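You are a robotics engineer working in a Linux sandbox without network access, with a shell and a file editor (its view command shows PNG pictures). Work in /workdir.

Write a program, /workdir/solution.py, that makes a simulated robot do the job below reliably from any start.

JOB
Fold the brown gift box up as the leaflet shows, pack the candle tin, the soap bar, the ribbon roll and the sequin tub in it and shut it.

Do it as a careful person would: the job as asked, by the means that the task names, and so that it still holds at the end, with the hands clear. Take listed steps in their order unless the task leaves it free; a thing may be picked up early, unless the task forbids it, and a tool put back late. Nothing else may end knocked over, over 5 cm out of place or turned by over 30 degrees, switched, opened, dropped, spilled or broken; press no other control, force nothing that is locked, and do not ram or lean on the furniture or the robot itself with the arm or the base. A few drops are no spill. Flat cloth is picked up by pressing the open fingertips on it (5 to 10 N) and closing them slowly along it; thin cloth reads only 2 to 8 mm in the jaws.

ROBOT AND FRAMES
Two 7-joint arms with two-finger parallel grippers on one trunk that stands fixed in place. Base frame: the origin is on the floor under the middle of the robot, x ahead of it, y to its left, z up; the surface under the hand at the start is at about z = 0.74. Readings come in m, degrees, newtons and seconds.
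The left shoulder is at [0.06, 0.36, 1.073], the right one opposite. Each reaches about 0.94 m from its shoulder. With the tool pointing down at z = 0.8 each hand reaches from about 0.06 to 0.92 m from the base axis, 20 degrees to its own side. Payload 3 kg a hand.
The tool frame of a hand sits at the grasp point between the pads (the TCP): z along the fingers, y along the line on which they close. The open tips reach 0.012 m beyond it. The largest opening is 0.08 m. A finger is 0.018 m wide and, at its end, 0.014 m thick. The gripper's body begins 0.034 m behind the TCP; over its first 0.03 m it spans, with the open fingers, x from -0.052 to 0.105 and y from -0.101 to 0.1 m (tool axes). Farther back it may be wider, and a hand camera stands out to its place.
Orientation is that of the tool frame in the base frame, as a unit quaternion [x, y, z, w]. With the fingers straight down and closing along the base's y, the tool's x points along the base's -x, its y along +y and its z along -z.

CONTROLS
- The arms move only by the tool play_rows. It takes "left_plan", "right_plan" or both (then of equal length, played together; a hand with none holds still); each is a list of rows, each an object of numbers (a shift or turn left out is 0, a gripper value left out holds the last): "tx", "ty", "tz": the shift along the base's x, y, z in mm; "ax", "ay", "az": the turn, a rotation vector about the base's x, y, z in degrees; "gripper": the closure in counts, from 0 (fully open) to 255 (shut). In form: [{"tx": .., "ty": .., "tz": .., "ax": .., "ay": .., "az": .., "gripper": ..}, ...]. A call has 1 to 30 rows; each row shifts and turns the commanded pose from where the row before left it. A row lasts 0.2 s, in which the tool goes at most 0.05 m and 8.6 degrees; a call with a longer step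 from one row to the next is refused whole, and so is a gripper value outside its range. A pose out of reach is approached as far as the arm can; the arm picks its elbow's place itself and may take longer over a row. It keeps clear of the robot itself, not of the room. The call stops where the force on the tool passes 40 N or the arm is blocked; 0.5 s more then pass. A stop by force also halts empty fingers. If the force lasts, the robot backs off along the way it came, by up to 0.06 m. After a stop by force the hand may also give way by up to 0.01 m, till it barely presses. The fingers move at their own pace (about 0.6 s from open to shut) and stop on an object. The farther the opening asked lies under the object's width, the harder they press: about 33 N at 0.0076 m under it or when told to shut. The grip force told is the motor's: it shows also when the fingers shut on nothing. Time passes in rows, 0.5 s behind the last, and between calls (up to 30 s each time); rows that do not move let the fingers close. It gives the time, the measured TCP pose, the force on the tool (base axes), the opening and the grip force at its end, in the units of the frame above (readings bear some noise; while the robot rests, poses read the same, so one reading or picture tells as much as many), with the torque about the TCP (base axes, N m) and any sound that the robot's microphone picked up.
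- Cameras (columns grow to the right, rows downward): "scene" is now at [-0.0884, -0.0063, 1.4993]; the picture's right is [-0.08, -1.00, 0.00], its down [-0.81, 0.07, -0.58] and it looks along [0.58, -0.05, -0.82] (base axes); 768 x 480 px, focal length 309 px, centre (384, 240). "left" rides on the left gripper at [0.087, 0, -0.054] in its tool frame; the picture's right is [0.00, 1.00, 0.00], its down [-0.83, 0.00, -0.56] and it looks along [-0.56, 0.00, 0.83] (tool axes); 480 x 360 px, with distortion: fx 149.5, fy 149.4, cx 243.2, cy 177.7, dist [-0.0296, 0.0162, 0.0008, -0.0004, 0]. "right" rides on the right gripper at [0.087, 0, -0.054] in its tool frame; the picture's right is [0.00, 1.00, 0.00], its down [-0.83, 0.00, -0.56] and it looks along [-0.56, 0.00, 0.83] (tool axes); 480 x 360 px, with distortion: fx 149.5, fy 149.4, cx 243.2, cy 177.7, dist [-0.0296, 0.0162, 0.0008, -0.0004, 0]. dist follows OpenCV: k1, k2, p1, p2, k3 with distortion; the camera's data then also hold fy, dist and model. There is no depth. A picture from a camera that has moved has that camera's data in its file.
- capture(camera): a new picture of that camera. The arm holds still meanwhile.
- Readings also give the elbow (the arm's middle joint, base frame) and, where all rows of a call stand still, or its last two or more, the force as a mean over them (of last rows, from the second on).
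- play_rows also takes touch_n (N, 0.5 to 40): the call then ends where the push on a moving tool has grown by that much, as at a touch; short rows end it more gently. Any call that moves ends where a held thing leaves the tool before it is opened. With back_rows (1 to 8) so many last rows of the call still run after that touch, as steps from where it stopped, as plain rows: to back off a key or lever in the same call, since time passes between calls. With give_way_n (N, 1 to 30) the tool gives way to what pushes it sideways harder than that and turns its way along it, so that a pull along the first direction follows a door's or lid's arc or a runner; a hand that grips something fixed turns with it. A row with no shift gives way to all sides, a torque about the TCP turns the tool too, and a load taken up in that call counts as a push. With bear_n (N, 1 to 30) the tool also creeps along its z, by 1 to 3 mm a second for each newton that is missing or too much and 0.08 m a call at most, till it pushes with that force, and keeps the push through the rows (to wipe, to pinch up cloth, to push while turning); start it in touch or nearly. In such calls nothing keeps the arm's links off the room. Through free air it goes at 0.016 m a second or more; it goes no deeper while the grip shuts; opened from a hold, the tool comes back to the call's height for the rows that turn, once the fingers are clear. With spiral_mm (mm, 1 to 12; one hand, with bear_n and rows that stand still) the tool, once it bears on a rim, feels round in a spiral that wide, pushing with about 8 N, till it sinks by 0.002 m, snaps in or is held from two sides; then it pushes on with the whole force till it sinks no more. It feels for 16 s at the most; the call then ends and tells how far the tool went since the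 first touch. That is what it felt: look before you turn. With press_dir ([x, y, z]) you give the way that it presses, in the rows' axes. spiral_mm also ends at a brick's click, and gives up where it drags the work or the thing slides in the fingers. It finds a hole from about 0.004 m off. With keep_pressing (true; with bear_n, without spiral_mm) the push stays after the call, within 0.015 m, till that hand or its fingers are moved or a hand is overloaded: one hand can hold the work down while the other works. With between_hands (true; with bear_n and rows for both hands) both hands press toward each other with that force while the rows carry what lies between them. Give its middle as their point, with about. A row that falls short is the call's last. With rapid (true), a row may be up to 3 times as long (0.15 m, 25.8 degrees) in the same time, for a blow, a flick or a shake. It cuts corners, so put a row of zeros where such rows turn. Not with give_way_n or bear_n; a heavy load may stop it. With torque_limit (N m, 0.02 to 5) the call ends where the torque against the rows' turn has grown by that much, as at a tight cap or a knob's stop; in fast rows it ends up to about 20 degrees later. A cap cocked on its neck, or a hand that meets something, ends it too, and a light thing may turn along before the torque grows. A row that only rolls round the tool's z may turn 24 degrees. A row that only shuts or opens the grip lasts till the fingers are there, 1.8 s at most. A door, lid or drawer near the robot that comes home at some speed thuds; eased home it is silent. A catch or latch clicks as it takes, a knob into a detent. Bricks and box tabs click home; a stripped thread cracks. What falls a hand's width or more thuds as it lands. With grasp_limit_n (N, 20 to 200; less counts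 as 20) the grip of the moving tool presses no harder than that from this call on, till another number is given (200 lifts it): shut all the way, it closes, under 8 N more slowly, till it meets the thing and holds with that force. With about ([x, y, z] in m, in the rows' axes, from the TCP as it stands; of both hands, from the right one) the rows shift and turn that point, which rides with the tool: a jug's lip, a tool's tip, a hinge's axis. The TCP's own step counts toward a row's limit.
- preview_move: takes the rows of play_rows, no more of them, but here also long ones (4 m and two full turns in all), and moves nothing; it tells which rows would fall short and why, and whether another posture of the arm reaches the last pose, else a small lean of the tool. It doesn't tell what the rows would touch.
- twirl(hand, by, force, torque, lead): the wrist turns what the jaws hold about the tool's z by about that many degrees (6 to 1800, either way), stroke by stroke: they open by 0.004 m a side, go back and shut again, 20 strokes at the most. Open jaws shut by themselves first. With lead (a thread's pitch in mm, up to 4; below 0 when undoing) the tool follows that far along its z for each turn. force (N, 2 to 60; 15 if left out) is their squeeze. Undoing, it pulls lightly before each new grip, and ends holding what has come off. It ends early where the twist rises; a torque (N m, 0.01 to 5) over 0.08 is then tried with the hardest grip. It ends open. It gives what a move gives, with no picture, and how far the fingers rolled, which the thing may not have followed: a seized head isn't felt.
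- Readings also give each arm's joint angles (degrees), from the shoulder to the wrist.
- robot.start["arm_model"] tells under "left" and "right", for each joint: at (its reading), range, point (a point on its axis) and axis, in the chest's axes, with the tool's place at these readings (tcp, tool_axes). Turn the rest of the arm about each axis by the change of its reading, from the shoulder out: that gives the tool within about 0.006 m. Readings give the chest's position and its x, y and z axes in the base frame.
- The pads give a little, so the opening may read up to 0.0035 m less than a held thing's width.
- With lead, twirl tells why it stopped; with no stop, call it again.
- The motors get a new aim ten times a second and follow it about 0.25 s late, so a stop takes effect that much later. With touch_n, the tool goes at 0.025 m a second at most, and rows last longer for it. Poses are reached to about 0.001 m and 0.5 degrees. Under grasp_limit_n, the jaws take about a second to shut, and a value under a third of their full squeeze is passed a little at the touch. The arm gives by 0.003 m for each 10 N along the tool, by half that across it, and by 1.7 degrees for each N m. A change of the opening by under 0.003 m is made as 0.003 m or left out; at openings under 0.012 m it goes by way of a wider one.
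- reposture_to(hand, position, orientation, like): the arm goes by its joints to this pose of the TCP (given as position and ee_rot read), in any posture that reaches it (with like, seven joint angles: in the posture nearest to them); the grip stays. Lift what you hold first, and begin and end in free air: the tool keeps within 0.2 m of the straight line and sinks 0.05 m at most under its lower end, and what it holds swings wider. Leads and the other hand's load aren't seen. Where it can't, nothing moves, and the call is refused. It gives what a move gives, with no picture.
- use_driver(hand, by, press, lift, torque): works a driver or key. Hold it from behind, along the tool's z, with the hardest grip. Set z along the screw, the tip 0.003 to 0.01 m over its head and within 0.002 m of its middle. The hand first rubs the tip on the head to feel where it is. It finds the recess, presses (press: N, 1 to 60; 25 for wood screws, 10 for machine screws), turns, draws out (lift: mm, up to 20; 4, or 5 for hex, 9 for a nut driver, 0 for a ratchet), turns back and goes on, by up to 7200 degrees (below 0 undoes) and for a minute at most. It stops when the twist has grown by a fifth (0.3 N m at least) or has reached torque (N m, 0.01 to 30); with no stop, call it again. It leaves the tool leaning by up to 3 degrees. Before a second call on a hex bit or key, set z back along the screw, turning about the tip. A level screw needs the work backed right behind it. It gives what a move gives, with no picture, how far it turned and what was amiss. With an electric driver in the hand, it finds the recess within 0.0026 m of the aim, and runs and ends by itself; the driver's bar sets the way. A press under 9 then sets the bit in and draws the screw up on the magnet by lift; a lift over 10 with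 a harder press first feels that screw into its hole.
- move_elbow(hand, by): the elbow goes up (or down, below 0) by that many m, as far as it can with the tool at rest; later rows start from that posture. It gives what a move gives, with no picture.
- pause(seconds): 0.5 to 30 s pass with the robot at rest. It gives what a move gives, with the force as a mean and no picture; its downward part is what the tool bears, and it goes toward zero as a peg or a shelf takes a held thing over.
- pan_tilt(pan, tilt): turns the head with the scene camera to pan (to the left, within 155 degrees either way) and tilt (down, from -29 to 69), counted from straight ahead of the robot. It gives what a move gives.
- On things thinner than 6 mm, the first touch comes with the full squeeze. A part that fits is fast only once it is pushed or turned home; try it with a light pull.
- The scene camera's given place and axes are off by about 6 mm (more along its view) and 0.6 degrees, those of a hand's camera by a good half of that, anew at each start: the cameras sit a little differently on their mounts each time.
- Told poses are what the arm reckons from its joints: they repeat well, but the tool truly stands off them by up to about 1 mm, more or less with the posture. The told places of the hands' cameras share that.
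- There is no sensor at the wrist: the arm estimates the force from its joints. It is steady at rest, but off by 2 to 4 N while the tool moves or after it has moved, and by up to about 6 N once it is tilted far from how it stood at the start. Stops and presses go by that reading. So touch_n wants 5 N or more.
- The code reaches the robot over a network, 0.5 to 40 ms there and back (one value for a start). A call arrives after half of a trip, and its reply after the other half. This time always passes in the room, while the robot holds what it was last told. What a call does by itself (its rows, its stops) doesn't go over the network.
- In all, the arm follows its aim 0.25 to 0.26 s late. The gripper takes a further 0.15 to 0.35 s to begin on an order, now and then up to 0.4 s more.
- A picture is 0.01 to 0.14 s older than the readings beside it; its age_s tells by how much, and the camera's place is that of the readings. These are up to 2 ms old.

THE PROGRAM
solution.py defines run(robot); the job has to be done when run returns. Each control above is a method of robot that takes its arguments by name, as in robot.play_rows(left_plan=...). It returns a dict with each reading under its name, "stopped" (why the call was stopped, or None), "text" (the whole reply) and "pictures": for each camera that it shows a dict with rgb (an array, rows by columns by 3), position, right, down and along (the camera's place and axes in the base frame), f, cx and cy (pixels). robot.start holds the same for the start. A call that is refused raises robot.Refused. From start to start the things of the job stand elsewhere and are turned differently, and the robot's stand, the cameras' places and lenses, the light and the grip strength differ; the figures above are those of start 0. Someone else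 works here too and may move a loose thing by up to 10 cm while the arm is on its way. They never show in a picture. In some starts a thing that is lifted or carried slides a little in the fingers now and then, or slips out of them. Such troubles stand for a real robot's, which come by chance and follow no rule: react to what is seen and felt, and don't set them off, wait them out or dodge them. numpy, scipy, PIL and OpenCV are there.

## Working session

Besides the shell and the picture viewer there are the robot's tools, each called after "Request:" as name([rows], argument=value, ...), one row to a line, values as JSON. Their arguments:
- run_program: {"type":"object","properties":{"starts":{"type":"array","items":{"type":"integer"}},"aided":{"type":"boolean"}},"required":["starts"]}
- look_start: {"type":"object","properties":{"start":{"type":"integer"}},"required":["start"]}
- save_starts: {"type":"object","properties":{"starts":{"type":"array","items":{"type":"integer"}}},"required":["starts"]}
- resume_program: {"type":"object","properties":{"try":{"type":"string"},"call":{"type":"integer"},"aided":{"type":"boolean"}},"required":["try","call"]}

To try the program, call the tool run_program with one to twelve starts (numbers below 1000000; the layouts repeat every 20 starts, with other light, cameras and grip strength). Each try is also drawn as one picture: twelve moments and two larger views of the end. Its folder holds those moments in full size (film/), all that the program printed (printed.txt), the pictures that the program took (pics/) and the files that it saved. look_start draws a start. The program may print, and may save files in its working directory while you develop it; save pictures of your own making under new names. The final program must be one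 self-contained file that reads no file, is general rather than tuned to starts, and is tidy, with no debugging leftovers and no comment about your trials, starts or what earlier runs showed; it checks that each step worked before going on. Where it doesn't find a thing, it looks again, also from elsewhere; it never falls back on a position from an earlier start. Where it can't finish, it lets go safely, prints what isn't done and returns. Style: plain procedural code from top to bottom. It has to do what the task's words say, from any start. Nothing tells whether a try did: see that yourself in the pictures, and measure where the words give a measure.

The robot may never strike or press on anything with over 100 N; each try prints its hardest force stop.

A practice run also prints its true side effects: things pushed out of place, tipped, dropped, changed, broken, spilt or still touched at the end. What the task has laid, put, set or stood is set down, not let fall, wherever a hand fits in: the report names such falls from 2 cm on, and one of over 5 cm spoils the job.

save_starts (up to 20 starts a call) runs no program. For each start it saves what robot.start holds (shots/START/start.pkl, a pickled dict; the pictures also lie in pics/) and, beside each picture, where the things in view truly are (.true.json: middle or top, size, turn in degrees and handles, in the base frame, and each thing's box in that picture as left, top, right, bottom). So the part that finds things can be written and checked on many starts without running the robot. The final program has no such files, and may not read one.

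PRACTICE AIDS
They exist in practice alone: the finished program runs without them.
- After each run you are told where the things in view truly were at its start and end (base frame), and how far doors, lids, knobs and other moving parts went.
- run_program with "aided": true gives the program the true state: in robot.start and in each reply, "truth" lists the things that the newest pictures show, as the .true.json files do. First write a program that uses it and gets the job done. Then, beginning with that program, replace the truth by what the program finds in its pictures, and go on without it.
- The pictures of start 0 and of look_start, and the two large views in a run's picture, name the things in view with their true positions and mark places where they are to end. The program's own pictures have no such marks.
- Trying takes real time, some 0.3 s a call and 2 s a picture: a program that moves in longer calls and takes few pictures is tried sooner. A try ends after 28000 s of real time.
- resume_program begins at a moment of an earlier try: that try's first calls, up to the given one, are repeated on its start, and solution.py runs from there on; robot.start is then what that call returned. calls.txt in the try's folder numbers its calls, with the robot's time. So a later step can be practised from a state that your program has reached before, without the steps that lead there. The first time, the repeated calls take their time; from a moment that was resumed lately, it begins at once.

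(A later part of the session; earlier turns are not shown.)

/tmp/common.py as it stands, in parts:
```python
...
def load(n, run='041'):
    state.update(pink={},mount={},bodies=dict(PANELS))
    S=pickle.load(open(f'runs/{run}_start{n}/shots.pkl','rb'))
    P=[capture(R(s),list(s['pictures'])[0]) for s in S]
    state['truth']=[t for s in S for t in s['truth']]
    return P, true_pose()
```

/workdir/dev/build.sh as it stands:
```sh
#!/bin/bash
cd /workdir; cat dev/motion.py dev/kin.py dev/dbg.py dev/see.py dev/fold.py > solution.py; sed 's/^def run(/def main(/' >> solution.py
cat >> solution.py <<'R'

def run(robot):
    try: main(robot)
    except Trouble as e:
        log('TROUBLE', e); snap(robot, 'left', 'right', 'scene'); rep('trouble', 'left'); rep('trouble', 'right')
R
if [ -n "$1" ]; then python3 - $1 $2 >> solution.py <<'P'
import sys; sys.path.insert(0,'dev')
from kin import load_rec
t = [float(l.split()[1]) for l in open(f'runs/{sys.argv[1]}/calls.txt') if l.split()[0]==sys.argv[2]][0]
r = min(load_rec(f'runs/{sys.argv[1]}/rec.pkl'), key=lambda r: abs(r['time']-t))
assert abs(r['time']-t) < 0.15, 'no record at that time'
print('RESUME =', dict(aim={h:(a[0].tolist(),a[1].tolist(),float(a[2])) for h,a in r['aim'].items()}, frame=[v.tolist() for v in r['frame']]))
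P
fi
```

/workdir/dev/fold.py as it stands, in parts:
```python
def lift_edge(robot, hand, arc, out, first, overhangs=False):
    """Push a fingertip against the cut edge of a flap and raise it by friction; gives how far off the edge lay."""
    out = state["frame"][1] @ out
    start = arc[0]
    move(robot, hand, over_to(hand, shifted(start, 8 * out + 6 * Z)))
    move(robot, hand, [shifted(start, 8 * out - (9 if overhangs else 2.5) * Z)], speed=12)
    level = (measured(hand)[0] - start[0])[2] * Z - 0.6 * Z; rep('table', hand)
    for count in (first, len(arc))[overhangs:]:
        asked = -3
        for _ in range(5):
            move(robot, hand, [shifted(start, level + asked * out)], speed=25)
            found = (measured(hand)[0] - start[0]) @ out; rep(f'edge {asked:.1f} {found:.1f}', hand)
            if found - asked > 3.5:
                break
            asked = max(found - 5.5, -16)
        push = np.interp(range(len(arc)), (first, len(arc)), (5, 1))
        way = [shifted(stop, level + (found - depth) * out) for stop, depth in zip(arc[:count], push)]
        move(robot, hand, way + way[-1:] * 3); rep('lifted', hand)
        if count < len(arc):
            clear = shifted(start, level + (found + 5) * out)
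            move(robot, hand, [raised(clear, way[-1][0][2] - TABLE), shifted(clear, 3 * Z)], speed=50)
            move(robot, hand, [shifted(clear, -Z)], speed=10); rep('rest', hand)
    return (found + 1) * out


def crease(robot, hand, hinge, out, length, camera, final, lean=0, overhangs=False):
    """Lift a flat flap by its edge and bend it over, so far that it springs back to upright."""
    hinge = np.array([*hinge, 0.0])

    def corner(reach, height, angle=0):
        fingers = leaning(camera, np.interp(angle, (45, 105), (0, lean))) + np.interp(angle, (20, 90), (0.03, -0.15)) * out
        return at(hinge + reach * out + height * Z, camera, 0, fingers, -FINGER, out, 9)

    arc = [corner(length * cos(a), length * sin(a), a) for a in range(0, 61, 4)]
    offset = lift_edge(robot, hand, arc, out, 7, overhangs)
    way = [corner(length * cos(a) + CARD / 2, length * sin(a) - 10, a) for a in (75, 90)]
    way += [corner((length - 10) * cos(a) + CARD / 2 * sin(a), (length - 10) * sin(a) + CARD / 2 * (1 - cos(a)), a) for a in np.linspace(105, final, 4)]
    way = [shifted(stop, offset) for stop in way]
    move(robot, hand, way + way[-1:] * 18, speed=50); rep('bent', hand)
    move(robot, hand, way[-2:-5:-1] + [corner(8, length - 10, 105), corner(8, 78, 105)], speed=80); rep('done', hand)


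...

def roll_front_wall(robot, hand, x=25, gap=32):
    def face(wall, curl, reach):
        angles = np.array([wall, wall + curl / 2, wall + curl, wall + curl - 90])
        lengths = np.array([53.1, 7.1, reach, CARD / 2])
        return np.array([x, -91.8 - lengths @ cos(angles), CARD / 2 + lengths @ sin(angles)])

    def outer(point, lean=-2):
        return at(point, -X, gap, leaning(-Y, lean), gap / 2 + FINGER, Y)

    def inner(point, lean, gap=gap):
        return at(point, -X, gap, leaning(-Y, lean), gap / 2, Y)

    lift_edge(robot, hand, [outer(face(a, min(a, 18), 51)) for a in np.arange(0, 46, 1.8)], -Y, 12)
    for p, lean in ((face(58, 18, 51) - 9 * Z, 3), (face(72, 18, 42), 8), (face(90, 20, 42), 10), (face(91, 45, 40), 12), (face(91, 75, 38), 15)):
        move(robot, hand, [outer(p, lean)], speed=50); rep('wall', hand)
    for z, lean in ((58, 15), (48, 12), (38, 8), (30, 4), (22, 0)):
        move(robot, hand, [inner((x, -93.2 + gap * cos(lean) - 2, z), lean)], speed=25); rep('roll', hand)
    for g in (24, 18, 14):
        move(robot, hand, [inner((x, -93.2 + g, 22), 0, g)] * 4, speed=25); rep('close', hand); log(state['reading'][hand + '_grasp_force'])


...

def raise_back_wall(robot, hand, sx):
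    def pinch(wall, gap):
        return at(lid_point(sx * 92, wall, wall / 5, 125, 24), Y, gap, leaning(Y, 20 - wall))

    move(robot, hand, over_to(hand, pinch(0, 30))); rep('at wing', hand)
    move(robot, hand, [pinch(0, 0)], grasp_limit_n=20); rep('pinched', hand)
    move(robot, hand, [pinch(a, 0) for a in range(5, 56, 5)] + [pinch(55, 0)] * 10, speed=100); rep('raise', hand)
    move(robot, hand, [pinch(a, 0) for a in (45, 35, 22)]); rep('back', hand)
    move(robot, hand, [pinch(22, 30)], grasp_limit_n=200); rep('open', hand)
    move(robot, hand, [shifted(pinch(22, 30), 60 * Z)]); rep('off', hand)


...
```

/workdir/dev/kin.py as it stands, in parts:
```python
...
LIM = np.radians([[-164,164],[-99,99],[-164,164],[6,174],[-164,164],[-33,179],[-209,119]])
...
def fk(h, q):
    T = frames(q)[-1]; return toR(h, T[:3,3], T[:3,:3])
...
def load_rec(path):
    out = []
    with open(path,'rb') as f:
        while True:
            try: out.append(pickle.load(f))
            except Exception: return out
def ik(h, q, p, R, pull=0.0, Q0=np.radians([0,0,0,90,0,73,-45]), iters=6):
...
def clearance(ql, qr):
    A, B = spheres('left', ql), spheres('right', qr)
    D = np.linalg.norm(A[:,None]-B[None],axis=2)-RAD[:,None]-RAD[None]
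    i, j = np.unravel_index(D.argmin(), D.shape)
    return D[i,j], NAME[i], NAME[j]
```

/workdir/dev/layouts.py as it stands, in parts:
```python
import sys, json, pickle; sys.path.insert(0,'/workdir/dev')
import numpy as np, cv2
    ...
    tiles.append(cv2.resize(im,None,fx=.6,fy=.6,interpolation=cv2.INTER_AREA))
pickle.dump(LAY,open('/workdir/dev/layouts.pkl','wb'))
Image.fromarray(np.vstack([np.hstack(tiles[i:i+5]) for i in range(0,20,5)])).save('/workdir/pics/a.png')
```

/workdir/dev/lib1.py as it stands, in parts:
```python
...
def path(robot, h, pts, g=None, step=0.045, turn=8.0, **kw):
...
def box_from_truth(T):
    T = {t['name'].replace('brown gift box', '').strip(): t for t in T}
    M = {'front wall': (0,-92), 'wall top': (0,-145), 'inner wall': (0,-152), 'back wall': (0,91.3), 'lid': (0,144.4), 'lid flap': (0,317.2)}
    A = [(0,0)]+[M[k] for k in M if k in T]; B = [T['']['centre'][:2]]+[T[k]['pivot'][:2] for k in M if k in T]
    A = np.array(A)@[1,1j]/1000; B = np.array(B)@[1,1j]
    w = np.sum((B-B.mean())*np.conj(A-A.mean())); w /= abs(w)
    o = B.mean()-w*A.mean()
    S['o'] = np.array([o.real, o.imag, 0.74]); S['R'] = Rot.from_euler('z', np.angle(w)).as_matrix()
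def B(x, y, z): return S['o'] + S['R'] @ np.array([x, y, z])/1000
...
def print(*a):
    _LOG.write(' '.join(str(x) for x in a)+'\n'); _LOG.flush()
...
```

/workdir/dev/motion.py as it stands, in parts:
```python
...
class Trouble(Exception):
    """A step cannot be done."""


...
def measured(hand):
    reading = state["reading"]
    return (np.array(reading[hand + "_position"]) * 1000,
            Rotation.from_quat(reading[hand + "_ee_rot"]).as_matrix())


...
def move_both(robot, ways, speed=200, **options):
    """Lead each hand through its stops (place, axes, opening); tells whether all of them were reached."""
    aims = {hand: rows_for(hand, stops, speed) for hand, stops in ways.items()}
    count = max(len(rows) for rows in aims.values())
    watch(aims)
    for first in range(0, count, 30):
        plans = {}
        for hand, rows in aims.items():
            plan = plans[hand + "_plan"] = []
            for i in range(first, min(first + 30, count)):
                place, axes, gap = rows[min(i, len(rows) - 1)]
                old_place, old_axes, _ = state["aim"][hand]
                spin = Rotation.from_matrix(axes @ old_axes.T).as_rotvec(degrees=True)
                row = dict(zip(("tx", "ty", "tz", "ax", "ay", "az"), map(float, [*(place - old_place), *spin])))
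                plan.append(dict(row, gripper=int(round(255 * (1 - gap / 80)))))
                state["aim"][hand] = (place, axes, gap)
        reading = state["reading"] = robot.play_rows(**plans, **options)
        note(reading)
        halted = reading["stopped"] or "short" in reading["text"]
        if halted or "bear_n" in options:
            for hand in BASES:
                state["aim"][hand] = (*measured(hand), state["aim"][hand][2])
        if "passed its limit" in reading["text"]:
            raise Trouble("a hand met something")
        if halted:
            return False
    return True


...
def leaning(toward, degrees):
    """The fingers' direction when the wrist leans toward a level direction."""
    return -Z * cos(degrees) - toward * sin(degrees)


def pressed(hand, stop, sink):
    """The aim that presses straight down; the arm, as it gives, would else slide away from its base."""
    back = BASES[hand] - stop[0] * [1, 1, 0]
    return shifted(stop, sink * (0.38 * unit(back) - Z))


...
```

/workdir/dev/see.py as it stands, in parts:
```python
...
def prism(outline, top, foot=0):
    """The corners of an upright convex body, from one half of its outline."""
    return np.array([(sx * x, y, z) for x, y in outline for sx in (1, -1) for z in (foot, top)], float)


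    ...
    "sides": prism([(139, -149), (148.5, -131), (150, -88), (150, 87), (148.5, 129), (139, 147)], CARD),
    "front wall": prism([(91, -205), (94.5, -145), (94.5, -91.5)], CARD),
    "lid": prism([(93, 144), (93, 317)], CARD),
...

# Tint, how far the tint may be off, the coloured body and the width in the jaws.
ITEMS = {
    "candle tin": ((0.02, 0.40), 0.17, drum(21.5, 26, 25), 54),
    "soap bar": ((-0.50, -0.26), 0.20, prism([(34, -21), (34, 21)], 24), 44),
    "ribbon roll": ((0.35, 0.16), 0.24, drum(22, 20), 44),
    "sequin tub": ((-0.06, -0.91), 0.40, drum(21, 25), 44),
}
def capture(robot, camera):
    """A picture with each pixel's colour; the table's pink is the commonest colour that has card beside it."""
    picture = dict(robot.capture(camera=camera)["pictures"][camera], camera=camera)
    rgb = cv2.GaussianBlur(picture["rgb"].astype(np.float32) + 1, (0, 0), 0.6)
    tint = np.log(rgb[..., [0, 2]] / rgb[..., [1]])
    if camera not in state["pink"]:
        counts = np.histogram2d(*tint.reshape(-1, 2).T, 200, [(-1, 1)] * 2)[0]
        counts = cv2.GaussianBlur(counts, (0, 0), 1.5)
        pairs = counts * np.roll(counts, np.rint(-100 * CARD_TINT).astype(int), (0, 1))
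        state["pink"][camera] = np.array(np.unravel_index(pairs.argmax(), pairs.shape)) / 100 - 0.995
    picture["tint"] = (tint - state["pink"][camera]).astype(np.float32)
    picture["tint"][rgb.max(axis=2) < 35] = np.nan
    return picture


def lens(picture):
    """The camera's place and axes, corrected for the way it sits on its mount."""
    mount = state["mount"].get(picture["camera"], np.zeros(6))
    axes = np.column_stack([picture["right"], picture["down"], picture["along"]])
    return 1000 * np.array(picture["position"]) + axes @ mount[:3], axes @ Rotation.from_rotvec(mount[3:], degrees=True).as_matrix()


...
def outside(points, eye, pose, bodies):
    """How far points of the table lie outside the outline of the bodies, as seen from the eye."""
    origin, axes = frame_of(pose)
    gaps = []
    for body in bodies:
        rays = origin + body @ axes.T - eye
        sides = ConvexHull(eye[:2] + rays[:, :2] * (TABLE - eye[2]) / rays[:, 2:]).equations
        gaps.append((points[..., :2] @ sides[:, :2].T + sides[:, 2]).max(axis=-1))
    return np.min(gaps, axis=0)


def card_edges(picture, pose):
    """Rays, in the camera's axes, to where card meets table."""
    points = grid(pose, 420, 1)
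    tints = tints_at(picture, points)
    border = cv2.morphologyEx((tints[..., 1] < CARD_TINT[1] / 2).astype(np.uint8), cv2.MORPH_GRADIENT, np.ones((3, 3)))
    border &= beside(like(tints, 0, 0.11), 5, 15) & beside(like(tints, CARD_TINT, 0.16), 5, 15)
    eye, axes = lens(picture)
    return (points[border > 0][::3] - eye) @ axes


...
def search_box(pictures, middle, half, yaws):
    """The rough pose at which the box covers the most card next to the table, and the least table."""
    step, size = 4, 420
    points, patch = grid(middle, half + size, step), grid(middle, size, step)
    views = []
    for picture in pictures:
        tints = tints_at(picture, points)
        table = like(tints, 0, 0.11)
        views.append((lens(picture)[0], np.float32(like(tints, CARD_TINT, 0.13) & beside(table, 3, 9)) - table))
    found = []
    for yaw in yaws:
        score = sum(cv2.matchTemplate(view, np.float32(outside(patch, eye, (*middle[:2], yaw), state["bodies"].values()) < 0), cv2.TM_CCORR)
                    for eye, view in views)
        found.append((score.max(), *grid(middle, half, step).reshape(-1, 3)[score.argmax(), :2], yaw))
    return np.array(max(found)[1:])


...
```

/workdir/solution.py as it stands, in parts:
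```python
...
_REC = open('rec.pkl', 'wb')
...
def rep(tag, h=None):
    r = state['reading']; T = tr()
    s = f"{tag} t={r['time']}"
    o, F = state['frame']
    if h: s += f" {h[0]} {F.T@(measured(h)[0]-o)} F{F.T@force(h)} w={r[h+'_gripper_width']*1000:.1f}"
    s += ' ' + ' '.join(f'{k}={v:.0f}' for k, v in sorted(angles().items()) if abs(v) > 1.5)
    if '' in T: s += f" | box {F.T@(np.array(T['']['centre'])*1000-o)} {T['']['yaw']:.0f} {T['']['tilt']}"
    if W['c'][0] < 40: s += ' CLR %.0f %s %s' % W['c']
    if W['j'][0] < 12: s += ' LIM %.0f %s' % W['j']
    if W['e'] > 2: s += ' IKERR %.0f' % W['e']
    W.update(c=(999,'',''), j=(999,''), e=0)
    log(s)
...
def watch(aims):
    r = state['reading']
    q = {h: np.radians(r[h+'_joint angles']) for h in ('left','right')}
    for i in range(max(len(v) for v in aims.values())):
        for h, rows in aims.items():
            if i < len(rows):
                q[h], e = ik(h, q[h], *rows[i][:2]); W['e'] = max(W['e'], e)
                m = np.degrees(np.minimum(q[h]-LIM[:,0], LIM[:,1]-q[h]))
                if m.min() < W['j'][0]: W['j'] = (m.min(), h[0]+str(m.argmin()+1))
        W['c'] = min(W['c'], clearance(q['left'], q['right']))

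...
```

```bash
cd /workdir; mkdir -p dev/old; mv dev/motion.py dev/fold.py dev/see.py dev/dbg.py dev/lib0.py dev/lib1.py dev/old/; cp dev/build.sh dev/dry.py dev/old/
cat > dev/main.py <<'E'
"""Fold the gift box up, pack it and shut it.

Lengths are in mm and angles in degrees. Box coordinates start under the middle of the box's floor,
with y toward the lid and x away from the robot. A stop is (place, axes, opening) of a hand.
"""
import math

import cv2
import numpy as np
from scipy.optimize import least_squares
from scipy.spatial import ConvexHull
from scipy.spatial.distance import cdist
from scipy.spatial.transform import Rotation

X, Y, Z = np.eye(3)
TABLE = 740.0
CARD = 2.8
TIP = 12.0
FINGER = 14.0
BASES = {"left": np.array([60.0, 360.0, 0.0]), "right": np.array([60.0, -360.0, 0.0])}
OUTWARD = {"left": Y, "right": -Y}
OVERHEAD = 1e6 * Z

state = {}


class Trouble(Exception):
    """A step cannot be done."""


# Shapes

def unit(v):
    return np.asarray(v, float) / np.linalg.norm(v)


def sin(degrees):
    return np.sin(np.radians(degrees))


def cos(degrees):
    return np.cos(np.radians(degrees))


def prism(outline, top, foot=0):
    """The corners of an upright convex body, from one half of its outline."""
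    return np.array([(sx * x, y, z) for x, y in outline for sx in (1, -1) for z in (foot, top)], float)


def drum(radius, top, foot=0):
    return prism([(radius * sin(a), radius * cos(a)) for a in range(0, 181, 15)], top, foot)


def frame_of(pose):
    """Origin and axes for a pose (x, y, yaw); mirrored where x would else point toward the robot."""
    axes = Rotation.from_euler("z", pose[2], degrees=True).as_matrix()
    return np.array([pose[0], pose[1], TABLE]), axes * [np.sign(axes[0, 0]) or 1, 1, 1]


def placed(body, pose):
    origin, axes = frame_of(pose)
    return origin + np.asarray(body, float) @ axes.T


def rim_of(points):
    """Points 1 mm apart round the convex outline."""
    corners = cv2.convexHull(np.float32(points[:, :2]))[:, 0]
    return np.vstack([np.linspace(a, b, round(math.dist(a, b)), endpoint=False)
                      for a, b in zip(corners, np.roll(corners, 1, 0))])


PANELS = {
    "floor": prism([(96.5, -91.5), (96.5, 144)], CARD),
    "sides": prism([(139, -149), (148.5, -131), (150, -88), (150, 87), (148.5, 129), (139, 147)], CARD),
    "front wall": prism([(91, -205), (94.5, -145), (94.5, -91.5)], CARD),
    "lid": prism([(93, 144), (93, 317)], CARD),
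    "wings": prism([(92, 150), (109, 156), (123, 170), (137.7, 199), (137.7, 293), (92, 311.5)], CARD),
    "flap": prism([(88, 317), (76, 363.2)], CARD),
}
TRAY = prism([(98, -93.2), (98, 87)], 55)
SHUT_BOX = prism([(98, -93.2), (98, 93)], 56)

# A tint is (log red/green, log blue/green), counted from the table's pink.
CARD_TINT = np.array([-0.01, -0.30])
ITEMS = {
    "candle tin": dict(tint=(0.02, 0.40), within=0.17, coloured=drum(20, 26, 25), body=drum(27, 26), width=54),
    "soap bar": dict(tint=(-0.50, -0.26), within=0.20, body=prism([(35, -22), (35, 22)], 24), width=44),
    "ribbon roll": dict(tint=(0.35, 0.16), within=0.24, body=drum(22, 20), width=44),
    "sequin tub": dict(tint=(-0.06, -0.91), within=0.40, body=drum(22, 25), width=44),
}


# Moving

def measured(hand):
    reading = state["reading"]
    return np.array(reading[hand + "_position"]) * 1000, Rotation.from_quat(reading[hand + "_ee_rot"]).as_matrix()


def opening(hand):
    return 1000 * state["reading"][hand + "_gripper_width"]


def rows_for(hand, stops, speed):
    place, axes, _ = state["aim"][hand]
    rows = []
    for new_place, new_axes, gap in stops:
        spin = Rotation.from_matrix(new_axes @ axes.T).as_rotvec(degrees=True)
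        count = max(1, math.ceil(max(math.dist(new_place, place) / (0.2 * speed), np.linalg.norm(spin) / 8)))
        for part in np.arange(1, count + 1) / count:
            turned = Rotation.from_rotvec(spin * part, degrees=True).as_matrix() @ axes
            rows.append((place + (new_place - place) * part, turned, gap))
        place, axes = new_place, new_axes
    return rows


def move_both(robot, ways, speed=200, **options):
    """Lead each hand through its stops; tells whether all of them were reached."""
    aims = {hand: rows_for(hand, stops, speed) for hand, stops in ways.items()}
    count = max(len(rows) for rows in aims.values())
    for first in range(0, count, 30):
        plans = {}
        for hand, rows in aims.items():
            plan = plans[hand + "_plan"] = []
            for i in range(first, min(first + 30, count)):
                place, axes, gap = rows[min(i, len(rows) - 1)]
                old_place, old_axes, _ = state["aim"][hand]
                spin = Rotation.from_matrix(axes @ old_axes.T).as_rotvec(degrees=True)
                row = dict(zip(("tx", "ty", "tz", "ax", "ay", "az"), np.round([*(place - old_place), *spin], 4).tolist()))
                plan.append(dict(row, gripper=int(round(255 * (1 - min(gap, 80) / 80)))))
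                state["aim"][hand] = (place, axes, gap)
        reading = state["reading"] = robot.play_rows(**plans, **options)
        state["clicks"] += reading["text"].count("click")
        if reading["stopped"] or "out of reach" in reading["text"]:
            for hand in BASES if "passed its limit" in reading["text"] else ways:
                state["aim"][hand] = (*measured(hand), state["aim"][hand][2])
            if "passed its limit" in reading["text"]:
                raise Trouble("a hand met something")
            return False
    return True


def move(robot, hand, stops, speed=200, **options):
    return move_both(robot, {hand: stops}, speed, **options)


def set_jaws(robot, hand, gap, **options):
    move(robot, hand, [(*state["aim"][hand][:2], gap)], **options)
    return opening(hand)


def at(point, camera, gap, fingers=-Z, across=0.0, side=X, ahead=0.0, pose=None):
    """The stop that puts a spot of the fingertips' end on a point of the box (or of another pose).

    The spot lies across from the jaws' middle toward side, and ahead of it toward the camera.
    """
    origin, frame = frame_of(state["box"] if pose is None else pose)
    z = unit(fingers)
    x = unit(camera - z * (camera @ z))
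    y = np.cross(z, x)
    y = y if y @ side > 0 else -y
    place = origin + frame @ (np.asarray(point, float) - TIP * z - across * y - ahead * x)
    x, z = frame @ x, frame @ z
    return place, np.column_stack([x, np.cross(z, x), z]), gap


def above(hand, spot, height, roll, gap=80):
    """An upright stop over a spot of the table, the camera rolled outward from the robot's side."""
    return at((spot[0], spot[1], height), -X * cos(roll) + OUTWARD[hand] * sin(roll), gap, pose=(0, 0, 0))


def raised(stop, height):
    place, axes, gap = stop
    return np.array([place[0], place[1], max(place[2], TABLE + height)]), axes, gap


def shifted(stop, by):
    return stop[0] + by, stop[1], stop[2]


def leaning(toward, degrees):
    """The fingers' direction when the wrist leans toward a level direction."""
    return -Z * cos(degrees) - toward * sin(degrees)


def pressed(hand, stop, sink):
    """The aim that presses straight down; the arm, as it gives, would else slide away from its base."""
    back = BASES[hand] - stop[0] * [1, 1, 0]
    return shifted(stop, sink * (0.38 * unit(back) - Z))


def over_to(hand, stop, height=90):
    """The way up, across and down to a stop; a wide turn of the wrist goes through the middle of its range."""
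    here, there = raised(state["aim"][hand], height), raised(stop, height)
    if np.trace(here[1].T @ there[1]) > -0.5:
        return [here, there, stop]
    return [here, ((here[0] + there[0]) / 2, np.column_stack([-X, Y, -Z]), stop[2]), there, stop]


def rise(robot, hands, height):
    move_both(robot, {hand: [raised(state["aim"][hand], height)] for hand in hands})


def hold(robot, hand, stop, sink=10, height=90):
    move(robot, hand, over_to(hand, shifted(stop, 8 * Z), height))
    move(robot, hand, [shifted(stop, Z), pressed(hand, stop, sink)], speed=25)


def untwist(robot, hand):
    """Undo the twist that the upper arm gathers over many moves."""
    joints = state["reading"][hand + "_joint angles"]
    if abs(joints[2]) > 35:
        place, axes, gap = state["aim"][hand]
        state["reading"] = robot.reposture_to(
            hand=hand, position=(place / 1000).tolist(), orientation=Rotation.from_matrix(axes).as_quat().tolist(),
            like=[joints[0] + joints[2], joints[1], 0, joints[3], 0, joints[5], joints[6]])
        state["aim"][hand] = (*measured(hand), gap)


# Seeing

def capture(robot, camera):
    """A picture with each pixel's tint; the table's pink and the card are its commonest pair of colours."""
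    picture = dict(robot.capture(camera=camera)["pictures"][camera], camera=camera)
    rgb = cv2.GaussianBlur(picture["rgb"].astype(np.float32) + 1, (0, 0), 0.6)
    tint = np.log(rgb[..., [0, 2]] / rgb[..., [1]])
    if camera not in state["pink"]:
        counts = cv2.GaussianBlur(np.histogram2d(*tint.reshape(-1, 2).T, 200, [(-1, 1)] * 2)[0], (0, 0), 1.5)
        pairs = counts * np.roll(counts, np.rint(-100 * CARD_TINT).astype(int), (0, 1))
        state["pink"][camera] = np.array(np.unravel_index(pairs.argmax(), pairs.shape)) / 100 - 0.995
    picture["tint"] = (tint - state["pink"][camera]).astype(np.float32)
    picture["tint"][rgb.max(axis=2) < 35] = np.nan
    return picture


def lens(picture):
    """The camera's place and axes, corrected for the way it sits on its mount."""
    mount = state["mount"].get(picture["camera"], np.zeros(6))
    axes = np.column_stack([picture["right"], picture["down"], picture["along"]])
    return (1000 * np.array(picture["position"]) + axes @ mount[:3],
            axes @ Rotation.from_rotvec(mount[3:], degrees=True).as_matrix())


def grid(middle, half, step):
    steps = np.arange(-(half // step), half // step + 1) * step
    return np.stack(np.meshgrid(middle[0] + steps, middle[1] + steps, [TABLE], indexing="ij"), axis=-1)[:, :, 0]


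def tints_at(picture, points):
    eye, axes = lens(picture)
    x, y, depth = np.moveaxis((points - eye) @ axes, -1, 0)
    x, y = (np.clip(v / np.maximum(depth, 1e-3), -5, 5) for v in (x, y))
    k1, k2, p1, p2, k3 = picture.get("dist", [0] * 5)
    r2 = x * x + y * y
    bulge = 1 + r2 * (k1 + r2 * (k2 + r2 * k3))
    column = picture["cx"] - 0.5 + picture["f"] * (x * bulge + 2 * p1 * x * y + p2 * (r2 + 2 * x * x))
    row = picture["cy"] - 0.5 + picture.get("fy", picture["f"]) * (y * bulge + p1 * (r2 + 2 * y * y) + 2 * p2 * x * y)
    row[r2 > 4.5] = -9
    return cv2.remap(picture["tint"], np.float32(column), np.float32(row), cv2.INTER_LINEAR, borderValue=(np.nan, np.nan))


def like(tints, tint, within):
    return np.uint8(np.linalg.norm(tints - tint, axis=-1) < within)


def beside(mask, solid, reach):
    return cv2.dilate(cv2.erode(mask, np.ones((solid, solid))), np.ones((reach, reach)))


def outside(points, eye, pose, bodies):
    """How far points of the table lie outside the outline of the bodies, as seen from the eye."""
    gaps = []
    for body in bodies:
        rays = placed(body, pose) - eye
        sides = ConvexHull(eye[:2] + rays[:, :2] * (TABLE - eye[2]) / rays[:, 2:]).equations
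        gaps.append((points[..., :2] @ sides[:, :2].T + sides[:, 2]).max(axis=-1))
    return np.min(gaps, axis=0)


def card_edges(picture, pose):
    """Rays, in the camera's axes, to where card meets table."""
    points = grid(pose, 420, 1)
    tints = tints_at(picture, points)
    border = cv2.morphologyEx(np.uint8(tints[..., 1] < CARD_TINT[1] / 2), cv2.MORPH_GRADIENT, np.ones((3, 3)))
    border &= beside(like(tints, 0, 0.11), 5, 15) & beside(like(tints, CARD_TINT, 0.16), 5, 15)
    eye, axes = lens(picture)
    return (points[(border > 0) & (points[..., 0] > state["edge"] + 8)][::3] - eye) @ axes


def edge_misses(picture, rays, pose):
    eye, axes = lens(picture)
    rays = rays @ axes.T
    return outside(eye + rays * (TABLE - eye[2]) / rays[:, 2:], eye, pose, state["bodies"].values())


def search_box(pictures, middle, half, yaws):
    """The rough pose at which the box covers the most card next to the table, and the least table."""
    step, size = 4, 420
    points, patch = grid(middle, half + size, step), grid(middle, size, step)
    views = []
    for picture in pictures:
        tints = tints_at(picture, points)
        table = like(tints, 0, 0.11)
        views.append((lens(picture)[0], np.float32(like(tints, CARD_TINT, 0.13) & beside(table, 3, 9)) - table))
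    found = []
    for yaw in yaws:
        score = 0
        for eye, view in views:
            covered = outside(patch, eye, (*middle[:2], yaw), state["bodies"].values()) < 0
            score += cv2.matchTemplate(view, np.float32(covered), cv2.TM_CCORR)
        found.append((score.max(), *grid(middle, half, step).reshape(-1, 3)[score.argmax(), :2], yaw))
    return np.array(max(found)[1:])


def fit_box(pictures, pose, cameras=()):
    """Fit the pose, and the mounts of the cameras named, to the card's edges; also counts the points that fit."""
    edges = [(picture, card_edges(picture, pose)) for picture in pictures]

    def misses(values):
        state["mount"].update(zip(cameras, values[3:].reshape(-1, 6)))
        seen = [edge_misses(picture, rays, values[:3]) * 250 / np.linalg.norm(rays, axis=1) for picture, rays in edges]
        return np.concatenate([*seen, (values[:3] - pose) / 20, values[3:] / 10])

    values = np.concatenate([pose, np.zeros(6 * len(cameras))])
    for within in (14, 6, 3):
        edges = [(picture, rays[abs(edge_misses(picture, rays, values[:3])) < within]) for picture, rays in edges]
        values = least_squares(misses, values, loss="cauchy", f_scale=within / 4, xtol=1e-5).x
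    return values[:3], np.sum(abs(misses(values)) < 1.5)


def track_box(robot):
    """Find the box anew, near where it was; tells how far it has moved."""
    pictures = [capture(robot, hand) for hand in BASES]
    old = state["box"]
    near, near_count = fit_box(pictures, old)
    far, far_count = fit_box(pictures, search_box(pictures, old, 120, old[2] + np.arange(-30, 31, 3)))
    if max(near_count, far_count) < 100:
        raise Trouble("the box is not in view")
    state["box"] = far if far_count > 1.4 * near_count else near
    return np.linalg.norm(placed(TRAY, state["box"]) - placed(TRAY, old), axis=1).max()


def spot_item(pictures, name):
    """Note the pose of the patch of the item's colour that fits its outline best; tells whether one fits."""
    item = ITEMS[name]
    body = item.get("coloured", item["body"])
    found = [(np.inf,)]
    for picture in pictures:
        eye = lens(picture)[0]
        points = grid(eye, 1.6 * (eye[2] - TABLE), 1)
        mask = beside(like(tints_at(picture, points), item["tint"], item["within"]), 3, 3)
        count, patches = cv2.connectedComponents(cv2.dilate(mask, np.ones((45, 45))))
        for patch in range(1, count):
            inside = points[(patches == patch) & (mask > 0)]
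            if 600 < len(inside) < 12000:
                rim = rim_of(inside)
                middle, (length, width), yaw = cv2.minAreaRect(np.float32(rim))
                guess = [*middle, yaw + 90 * (width > length), 0]
                fit = least_squares(lambda v: outside(rim, eye, v, [body]) - v[3], guess, max_nfev=20)
                found.append((fit.fun.std() + abs(fit.x[3]) / 4, *fit.x[:3]))
    misfit, *pose = min(found)
    if misfit < 3:
        state["items"][name] = np.array(pose)
    return misfit < 3


def map_table(pictures, scene):
    """Note the table's front edge, its spots with room round them, and those of the leaflet behind the box."""
    points = grid((650, 0), 750, 3)
    pink = [beside(like(tints_at(picture, points), 0, 0.13), 3, 3) for picture in (*pictures, scene)]
    state["edge"] = points[np.argmin(np.cumsum(np.any(pink[:-1], axis=0).sum(axis=1) - 80)), 0, 0] + 1
    table = np.any(pink, axis=0) | (outside(points, OVERHEAD, state["box"], PANELS.values()) < 0)
    table = cv2.morphologyEx(np.uint8(table & (points[..., 0] > state["edge"])), cv2.MORPH_CLOSE, np.ones((41, 41)))
    spots = points[::3, ::3, :2]
    state["roomy"] = spots[cv2.erode(table, np.ones((41, 41)))[::3, ::3] > 0]
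    state["tall"] = spots[(table[::3, ::3] == 0) & (spots[..., 0] > state["edge"] + 300) & (abs(spots[..., 1]) < 550)]


def look_down(robot, middle, spread, height=275, roll=0):
    """Pictures from both hands, held to the left and right of a spot."""
    middle = np.clip([middle[0], middle[1], 0], (400, -150, 0), (720, 150, 0))
    move_both(robot, {hand: over_to(hand, above(hand, middle + spread * out, height, roll), height)
                      for hand, out in OUTWARD.items()})
    return [capture(robot, hand) for hand in BASES]


def survey(robot):
    """Find the flat box, learn from it how the hands' cameras sit, and find the table and the items."""
    yaws = range(-90, 270, 4)
    pose = search_box([capture(robot, "scene")], (550, 0), 400, yaws)
    high = look_down(robot, placed((-30, 80, 0), pose), 270)
    scene = capture(robot, "scene")
    pose, count = fit_box(high[:1], search_box([*high, scene], (550, 0), 400, yaws))
    if count < 250:
        return False
    middle = placed((0, 80, 0), pose)
    low = look_down(robot, middle, 160, 140, -60) + look_down(robot, middle, 130, 130, 90)
    state["box"], count = fit_box(high + low, pose, list(BASES))
    state["hands"] = ("right", "left") if cos(pose[2]) > 0 else ("left", "right")
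    map_table(high, scene)
    for name in ITEMS:
        spot_item(high, name)
    return count > 2600


def search_item(robot, name):
    for ahead, spread in ((110, 300), (180, 450), (150, 150), (260, 320)):
        if spot_item(look_down(robot, (state["edge"] + ahead, 0), spread), name):
            return
    raise Trouble(f"the {name} is not to be seen")


def stand_by(robot):
    """Look at the box from over both of its ends; gives the hand at its front and the one at its lid."""
    front, back = state["hands"]
    move_both(robot, {front: over_to(front, at((0, -170, 130), -Y, 80), 120),
                      back: over_to(back, at((0, 260, 150), Y, 80), 120)})
    for hand in BASES:
        untwist(robot, hand)
    track_box(robot)
    return front, back


def hold_box(robot, hand, *spot, sink=10, height=90, **details):
    """Press on a spot of the box, given as for at(), and make sure that the box has stayed in place."""
    hold(robot, hand, at(*spot, **details), sink, height)
    if track_box(robot) > 8:
        raise Trouble("the box has moved")


# Carrying the items

def room_for(name, stop):
    """The room that a hand at this stop has from the other things, as far as it matters."""
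    place, axes, _ = stop
    low = [rim_of(placed(ITEMS[other]["body"], pose)) for other, pose in state["items"].items() if other != name]
    if "tray" in state["bodies"]:
        low.append(rim_of(placed(TRAY, state["box"])))
    fingers = place + np.outer((-1, 1), axes[:, 1]) * (ITEMS[name]["width"] / 2 + 16)
    body = place + np.array([(105, 0), (-52, 0), (25, 102), (25, -102), (-25, 102), (-25, -102)]) @ axes[:, :2].T
    return min(cdist(fingers[:, :2], np.vstack(low)).min() - 14, cdist(body[:, :2], state["tall"]).min(initial=12))


def grip(robot, hand, name):
    """Settle over the item by the hand's camera and take it; tells whether it is in the jaws."""
    width = ITEMS[name]["width"]

    def over_item(height):
        pose = state["items"][name]
        rolls = [(45 - OUTWARD[hand][1] * pose[2]) % 180 - 45] if name == "soap bar" else (90, 60, 120, 30, 0, -30)
        return max((above(hand, pose, height, roll, width + 18) for roll in rolls), key=lambda stop: room_for(name, stop))

    for _ in range(4):
        hover = (*over_item(75)[:2], 80)
        move(robot, hand, over_to(hand, hover, 130))
        if not spot_item([capture(robot, hand)], name):
            search_item(robot, name)
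        elif math.dist(state["items"][name][:2], hover[0][:2]) < 8:
            move(robot, hand, [over_item(75), over_item(32)], speed=120)
            return (move(robot, hand, [over_item(8.5)], touch_n=8)
                    and abs(set_jaws(robot, hand, 0, grasp_limit_n=20) - width) < 6)
    return False


def set_down(robot, hand, stop):
    move(robot, hand, [shifted(stop, 14 * Z)], speed=100)
    move(robot, hand, [stop], touch_n=6)
    set_jaws(robot, hand, opening(hand) + 8)
    rise(robot, [hand], 90)


def carry(robot, hand, name, goal, height):
    """Bring the item to the goal stop, with the TCP that high on the way; tells whether it is seen there."""
    if grip(robot, hand, name):
        lifted = raised(state["aim"][hand], height)
        drawn_back = shifted(lifted, min(0, state["edge"] + 260 - lifted[0][0]) * X)
        if move(robot, hand, [lifted, drawn_back, raised(goal, height)], speed=150) and opening(hand) > 15:
            set_down(robot, hand, goal)
            set_jaws(robot, hand, 80)
            state["items"][name][:2] = goal[0][:2]
            return spot_item([capture(robot, hand)], name) and math.dist(state["items"][name][:2], goal[0][:2]) < 12
        state["items"][name][:2] = measured(hand)[0][:2]
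    let_go(robot, hand)
    return False


def let_go(robot, hand):
    """Put down what the hand may still hold, open it and lift it clear."""
    place, axes, gap = state["aim"][hand]
    if gap == 0 and opening(hand) > 15:
        move(robot, hand, [(np.array([place[0], place[1], TABLE + 20]), axes, 0)], touch_n=6)
    set_jaws(robot, hand, opening(hand) + 10)
    rise(robot, [hand], 130)


def hand_for(name):
    return "left" if state["items"][name][1] > state["box"][1] else "right"


def work_pose():
    """Square to the table, well clear of the leaflet, with the near flaps past the table's edge."""
    x = state["edge"] + 112
    lid_side = np.sign(cos(state["box"][2]))
    return np.array([x, lid_side * np.interp(x, (350, 650), (5, -85)), 90 - 90 * lid_side])


def clear_of_work(spots):
    """How far spots lie outside what the box and the hands sweep."""
    start, goal = state["box"], work_pose()
    along = (spots[:, 1] - goal[1]) * cos(goal[2])
    swept = [outside(spots, OVERHEAD, pose, PANELS.values()) - 55 for pose in np.linspace(start, goal, 6)]
    return np.min([np.maximum(along - 495, -350 - along), *swept], axis=0)


def put_aside(robot, name):
    for other in ITEMS:
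        if other not in state["items"]:
            search_item(robot, other)
    place = state["items"][name][None, :2]
    if clear_of_work(place)[0] > 0:
        return True
    hand, spots = hand_for(name), state["roomy"]
    reach = cdist(spots, [BASES[hand][:2]])[:, 0]
    apart = cdist(spots, [pose[:2] for other, pose in state["items"].items() if other != name]).min(axis=1)
    spots = spots[(clear_of_work(spots) > 12) & (apart > 100) & (abs(reach - 535) < 205) & (spots[:, 0] < state["edge"] + 280)]
    if not len(spots):
        raise Trouble(f"there is no room for the {name}")
    return carry(robot, hand, name, above(hand, spots[cdist(spots, place).argmin()], 8, 90, 0), 56)


def pack(robot, name):
    front, _ = stand_by(robot)
    hand = hand_for(name)
    rows = (-30, 38) if hand == front else (38, -30)
    slot = next((x, y) for y in rows for x in (34, -38) if (x, y) not in state["slots"])
    goal = at((*slot, CARD + 8.3), -Y if hand == front else Y, 0)
    done = carry(robot, hand, name, goal, 92 if hand == front else 125)
    if done:
        state["slots"].append(slot)
    return done


# Folding

def slide_box(robot):
    """Slide the flat box to the work pose under one fingertip of each hand."""
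    spots = dict(zip(stand_by(robot), [(50, -20, CARD), (50, 250, CARD)]))
    for hand, spot in spots.items():
        hold(robot, hand, at(spot, -X, 0), sink=3, height=40)
    start, goal = state["box"], work_pose()
    poses = np.linspace(start, goal, int(math.dist(start[:2], goal[:2]) / 6 + abs(start[2] - goal[2])) + 2)
    move_both(robot, {hand: [pressed(hand, at(spot, -X, 0, pose=pose), 3) for pose in poses] for hand, spot in spots.items()})
    stand_by(robot)
    return np.all(abs(state["box"] - goal) < (5, 10, 1))


def lift_edge(robot, hand, arc, out, first, overhangs=False):
    """Push a fingertip against the cut edge of a flap and raise it by friction; gives how far off the edge lay.

    On the table, a short lift to the arc's stop number first leaves the edge high enough for a sure one.
    """
    out = frame_of(state["box"])[1] @ out
    start = arc[0]
    move(robot, hand, over_to(hand, shifted(start, 8 * out + 6 * Z)))
    move(robot, hand, [shifted(start, 8 * out - (9 if overhangs else 2.5) * Z)], speed=12)
    level = ((measured(hand)[0] - start[0])[2] - 0.6) * Z
    for count in (first, len(arc))[overhangs:]:
        asked = -3
        for _ in range(5):
            move(robot, hand, [shifted(start, level + asked * out)], speed=25)
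            found = (measured(hand)[0] - start[0]) @ out
            if found - asked > 3.5:
                break
            asked = max(found - 5.5, -16)
        push = np.interp(range(len(arc)), (first, len(arc)), (5, 1))
        way = [shifted(stop, level + (found - depth) * out) for stop, depth in zip(arc[:count], push)]
        move(robot, hand, way + way[-1:] * 3)
        if count < len(arc):
            clear = shifted(start, level + (found + 5) * out)
            move(robot, hand, [raised(clear, way[-1][0][2] - TABLE), shifted(clear, 3 * Z)], speed=50)
            move(robot, hand, [shifted(clear, -Z)], speed=10)
    return np.clip(found + 1, -5, 5) * out


def pinch(robot, hand, point, camera, lean=0):
    """Close the jaws lightly where a flap should stand, which also sets it upright; tells whether it is there."""
    move(robot, hand, over_to(hand, at(point, camera, 56, leaning(camera, lean))))
    found = set_jaws(robot, hand, 0, grasp_limit_n=20)
    set_jaws(robot, hand, 40, grasp_limit_n=200)
    rise(robot, [hand], 90)
    return 1.5 < found < 6


def crease(robot, hand, hinge, out, length, camera, final, lean=0, overhangs=False):
    """Lift a flat flap by its edge and bend it over, so far that it springs back to upright."""
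    hinge = np.array([*hinge, 0.0])

    def corner(reach, height, angle):
        fingers = leaning(camera, np.interp(angle, (45, 105), (0, lean))) + np.interp(angle, (20, 90), (0.03, -0.15)) * out
        return at(hinge + reach * out + height * Z, camera, 0, fingers, -FINGER, out, 9)

    arc = [corner(length * cos(a), length * sin(a), a) for a in range(0, 61, 4)]
    offset = lift_edge(robot, hand, arc, out, 7, overhangs)
    way = [corner(length * cos(a) + CARD / 2, length * sin(a) - 10, a) for a in (75, 90)]
    way += [corner((length - 10) * cos(a) + CARD / 2 * sin(a), (length - 10) * sin(a) + CARD / 2 * (1 - cos(a)), a)
            for a in np.linspace(105, final, 4)]
    way = [shifted(stop, offset) for stop in way]
    move(robot, hand, way + way[-1:] * 18, speed=50)
    move(robot, hand, way[-2:-5:-1] + [corner(8, length - 10, 105), corner(8, 78, 105)], speed=80)
    return pinch(robot, hand, hinge - 10 * camera + (length - 16) * Z, camera, lean)


def fold_side(robot, sx):
    front, back = stand_by(robot)
    hold_box(robot, back, (-sx * 25, 70, CARD), -X, 80)
    state["bodies"].pop("sides", None)
    return crease(robot, front, (sx * 96.5, -78), sx * X, 53.5, -Y, 151, 10, sx < 0)


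def push_ear(robot, hand, sx, sy, final):
    hinge = np.array([sx * 100, sy * 88.0, 25.0])
    out, along = sx * X, sy * Y

    def push(angle):
        ray = along * cos(angle) - out * sin(angle)
        normal = out * cos(angle) + along * sin(angle)
        point = hinge + 42 * ray + normal * (CARD / 2 + FINGER * abs(normal[0]) + 9 * abs(normal[1]))
        return at(point, along, 0, leaning(out, 12 * cos(angle)))

    move(robot, hand, over_to(hand, push(-30)))
    move(robot, hand, [push(a) for a in np.linspace(0, final, 11)] + [push(final)] * 15, speed=60)
    move(robot, hand, [push(120), push(100), push(70), raised(push(70), 90)], speed=100)


def fold_front_ears(robot):
    front, back = stand_by(robot)
    hold_box(robot, back, (0, 145, CARD), -X, 80)
    for sx in (1, -1):
        push_ear(robot, front, sx, -1, 140)
    sides = [pinch(robot, front, (sx * 96.5, -55, 38), -Y) for sx in (-1, 1)]
    return all(sides + [pinch(robot, front, (sx * 62, -88.5, 38), -X) for sx in (1, -1)])


def roll_front_wall(robot):
    """Raise the front wall while curling its inner half, roll that over the ears and press the tabs home."""
    def face(wall, curl, reach):
        angles = np.array([wall, wall + curl / 2, wall + curl, wall + curl - 90])
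        lengths = np.array([53.1, 7.1, reach, CARD / 2])
        return np.array([25, -91.8 - lengths @ cos(angles), CARD / 2 + lengths @ sin(angles)])

    def push(wall, curl, reach, lean):
        return at(face(wall, curl, reach), -X, 44, leaning(-Y, lean), 22 + FINGER, Y)

    def squeeze(curl):
        point = face(89, curl, np.interp(curl, (100, 140), (31, 41)))
        gap = point[1] + 94
        return at(point, -X, gap, leaning(-Y, np.interp(curl, (100, 150), (12, 0))), gap / 2, Y)

    front, back = stand_by(robot)
    hold_box(robot, back, (-45, 70, CARD), -X, 80)
    state["bodies"].pop("front wall", None)
    arc = [push(a, a, 51, -2) for a in np.linspace(0, 19, 12)]
    arc += [push(*angles, 51, -2) for angles in np.linspace((19, 19), (25, 45), 10)[1:]]
    lift_edge(robot, front, arc, -Y, 12)
    for stage in ((35, 52, 44, 0), (60, 55, 44, 6), (84, 52, 44, 10), (86, 75, 44, 12)):
        move(robot, front, [push(*stage)], speed=50)
    for curl in range(100, 181, 10):
        move(robot, front, [squeeze(curl)] * 3, speed=30)
    thickness = set_jaws(robot, front, 0)
    if 7 < thickness < 12:
        set_jaws(robot, front, 13)
        move(robot, front, [at((25, -88.3, 0), -X, 13)] * 4, speed=10)
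        move(robot, front, [at((25, -88.3, 20), -X, 13)], speed=50)
    set_jaws(robot, front, thickness + 25)
    rise(robot, [front], 90)
    if state["clicks"] >= 2:
        state["bodies"]["tray"] = TRAY
    return state["clicks"] >= 2


def fold_back_ears(robot):
    front, back = stand_by(robot)
    hold_box(robot, front, (0, -88.3, 56), -Y, 70, leaning(-Y, 8), ahead=5, sink=8)
    for sx in (1, -1):
        push_ear(robot, back, sx, 1, 155)
    return all([pinch(robot, back, (sx * 58, 87.5, 36), -X) for sx in (-1, 1)])


def fold_near_wing(robot):
    front, back = stand_by(robot)
    hold_box(robot, back, (0, 314, CARD), Y, 80, leaning(Y, 25), ahead=9)
    return crease(robot, front, (-92, 208), -X, 45, -Y, 160, 10, True)


def fold_far_wing(robot):
    front, back = stand_by(robot)
    hold_box(robot, front, (0, 194, CARD), -X, 80, leaning(Y, 3), 54, Y)
    state["bodies"].pop("wings", None)
    return crease(robot, back, (92, 288), X, 45, Y, 160, 10)


def fold_flap(robot):
    front, back = stand_by(robot)
    hold_box(robot, front, (0, 194, CARD), -X, 80, leaning(Y, 3), 54, Y)
    state["bodies"].pop("flap", None)
    return crease(robot, back, (56, 317.2), Y, 45.5, -X, 135)


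# The back wall and the lid

# The way of the hand behind the lid: back wall, lid, distance from the lid's crease, lean, roll, opening.
LID_WAY = np.array([(5, 0, 171, 45, 0, 0), (20, 2, 167, 55, 0, 0), (45, 10, 160, 55, 0, 0), (62, 14, 153, 45, 0, 0),
                    (90, 18, 135, 35, 90, 0), (90, 45, 95, 35, 90, 80), (90, 58, 62, 35, 90, 80), (90, 64, 64, 40, 90, 80)])


def lid_point(x, wall, lid, along, inward):
    angles = np.array([wall, wall + lid, wall + lid + 90])
    lengths = np.array([53, along, inward])
    return np.array([x, 91.4 + lengths @ cos(angles), CARD / 2 + lengths @ sin(angles)])


def lid_push(wall, lid, along, lean, roll, gap):
    point = lid_point(0, wall, lid, along, -CARD / 2 - 8 * abs(sin(wall + lid + lean)))
    return at(point, -Y * cos(roll) - X * sin(roll), gap, leaning(Y, lean), (gap + FINGER) / 2 * sin(roll), -Y)


def lid_way(first, last):
    stages = np.linspace(first, last, int(abs(last - first) * 6) + 1)
    return [lid_push(*(np.interp(stage, range(len(LID_WAY)), column) for column in LID_WAY.T)) for stage in stages]


def straddle(lid, behind=0):
    """One finger on the lid and the other behind the back wall."""
    return lid_push(90, lid, (87 * cos(104 - lid) - behind - 1) / sin(lid), 104 - lid, 90, 80)


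def hold_front(robot, hand):
    """Hold the front wall down from a hand that leans out of the lid's way."""
    hold_box(robot, hand, (0, -90, 56), Y, 70, leaning(-Y, 60), ahead=-9, sink=7, height=110)


def behind_lid():
    return shifted(lid_way(0, 0)[0], 45 * frame_of(state["box"])[1] @ Y)


def open_lid(robot, hand):
    """Press the lid back, out of the way of the hands."""
    way = [at(lid_point(0, wall, 0, 45, CARD / 2 + 3), -X, 0, leaning(-Y, 0.6 * wall)) for wall in range(70, -1, -10)]
    move(robot, hand, over_to(hand, way[0], 260))
    move(robot, hand, way + way[-1:] * 12 + way[:-5:-1], speed=80)


def raise_back_wall(robot):
    """Lift the lid by a wing till a hand fits under it, push the back wall upright, and open the lid for packing."""
    def on_wing(wall, gap):
        return at(lid_point(92 if state["box"][0] < 520 else -92, wall, wall / 5, 125, 24), Y, gap, leaning(Y, 20 - wall))

    front, back = stand_by(robot)
    hold_front(robot, front)
    move(robot, back, over_to(back, on_wing(0, 30)))
    if not 1.5 < set_jaws(robot, back, 0, grasp_limit_n=20) < 6:
        return False
    state["bodies"] = {"tray": TRAY}
    move(robot, back, [on_wing(wall, 0) for wall in [*range(5, 56, 5), *[55] * 10, 45, 35, 22]], speed=100)
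    set_jaws(robot, back, 30, grasp_limit_n=200)
    move(robot, back, over_to(back, behind_lid(), 200))
    upright = move(robot, back, lid_way(0, 4) + lid_way(4, 4) * 5 + lid_way(4, 0.5) + [behind_lid()], speed=100)
    open_lid(robot, back)
    return upright


def shut_lid(robot):
    """Swing the lid over, bend its flap in behind the front wall with the other hand, and lay it home."""
    def tuck(*spots):
        move(robot, front, [at((0, y, z), Y, 70, leaning(-Y, 60), ahead=-9) for y, z in spots], speed=35)

    front, back = stand_by(robot)
    hold_front(robot, front)
    move(robot, back, over_to(back, behind_lid(), 200), grasp_limit_n=200)
    move(robot, back, lid_way(0, 7), speed=100)
    move(robot, back, [straddle(64)], speed=30)
    tuck((-90, 59), (-130, 62), (-130, 76))
    move(robot, back, [straddle(72)], speed=60)
    tuck((-112, 72), (-99, 63), (-86, 60))
    move(robot, back, [straddle(lid) for lid in np.arange(72.5, 78.1, 0.5)])
    tuck((-110, 62))
    move(robot, back, [straddle(lid) for lid in range(79, 95)] + [straddle(94)] * 15)
    move(robot, back, [straddle(88, 5), straddle(80, 5)], speed=40)
    move(robot, back, [raised(straddle(80, 15), 170)])
    state["bodies"] = {"tray": SHUT_BOX}
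    stand_by(robot)
    return True


# The job

STEPS = [
    ("find the box", survey),
    *((f"make room by the {name}", put_aside, name) for name in ITEMS),
    ("slide the box square", slide_box),
    ("fold the far side up", fold_side, 1),
    ("fold the near side up", fold_side, -1),
    ("fold the front ears in", fold_front_ears),
    ("fold the front wall up and roll it over", roll_front_wall),
    ("fold the back ears in", fold_back_ears),
    ("fold the near wing in", fold_near_wing),
    ("fold the far wing in", fold_far_wing),
    ("fold the flap in", fold_flap),
    ("fold the back wall up", raise_back_wall),
    *((f"pack the {name}", pack, name) for name in ITEMS),
    ("shut the lid", shut_lid),
]


def attempt(robot, step, *details):
    """Do a step, up to three times, till its check passes; gives None, or else why it failed."""
    for _ in range(3):
        try:
            if step(robot, *details):
                return None
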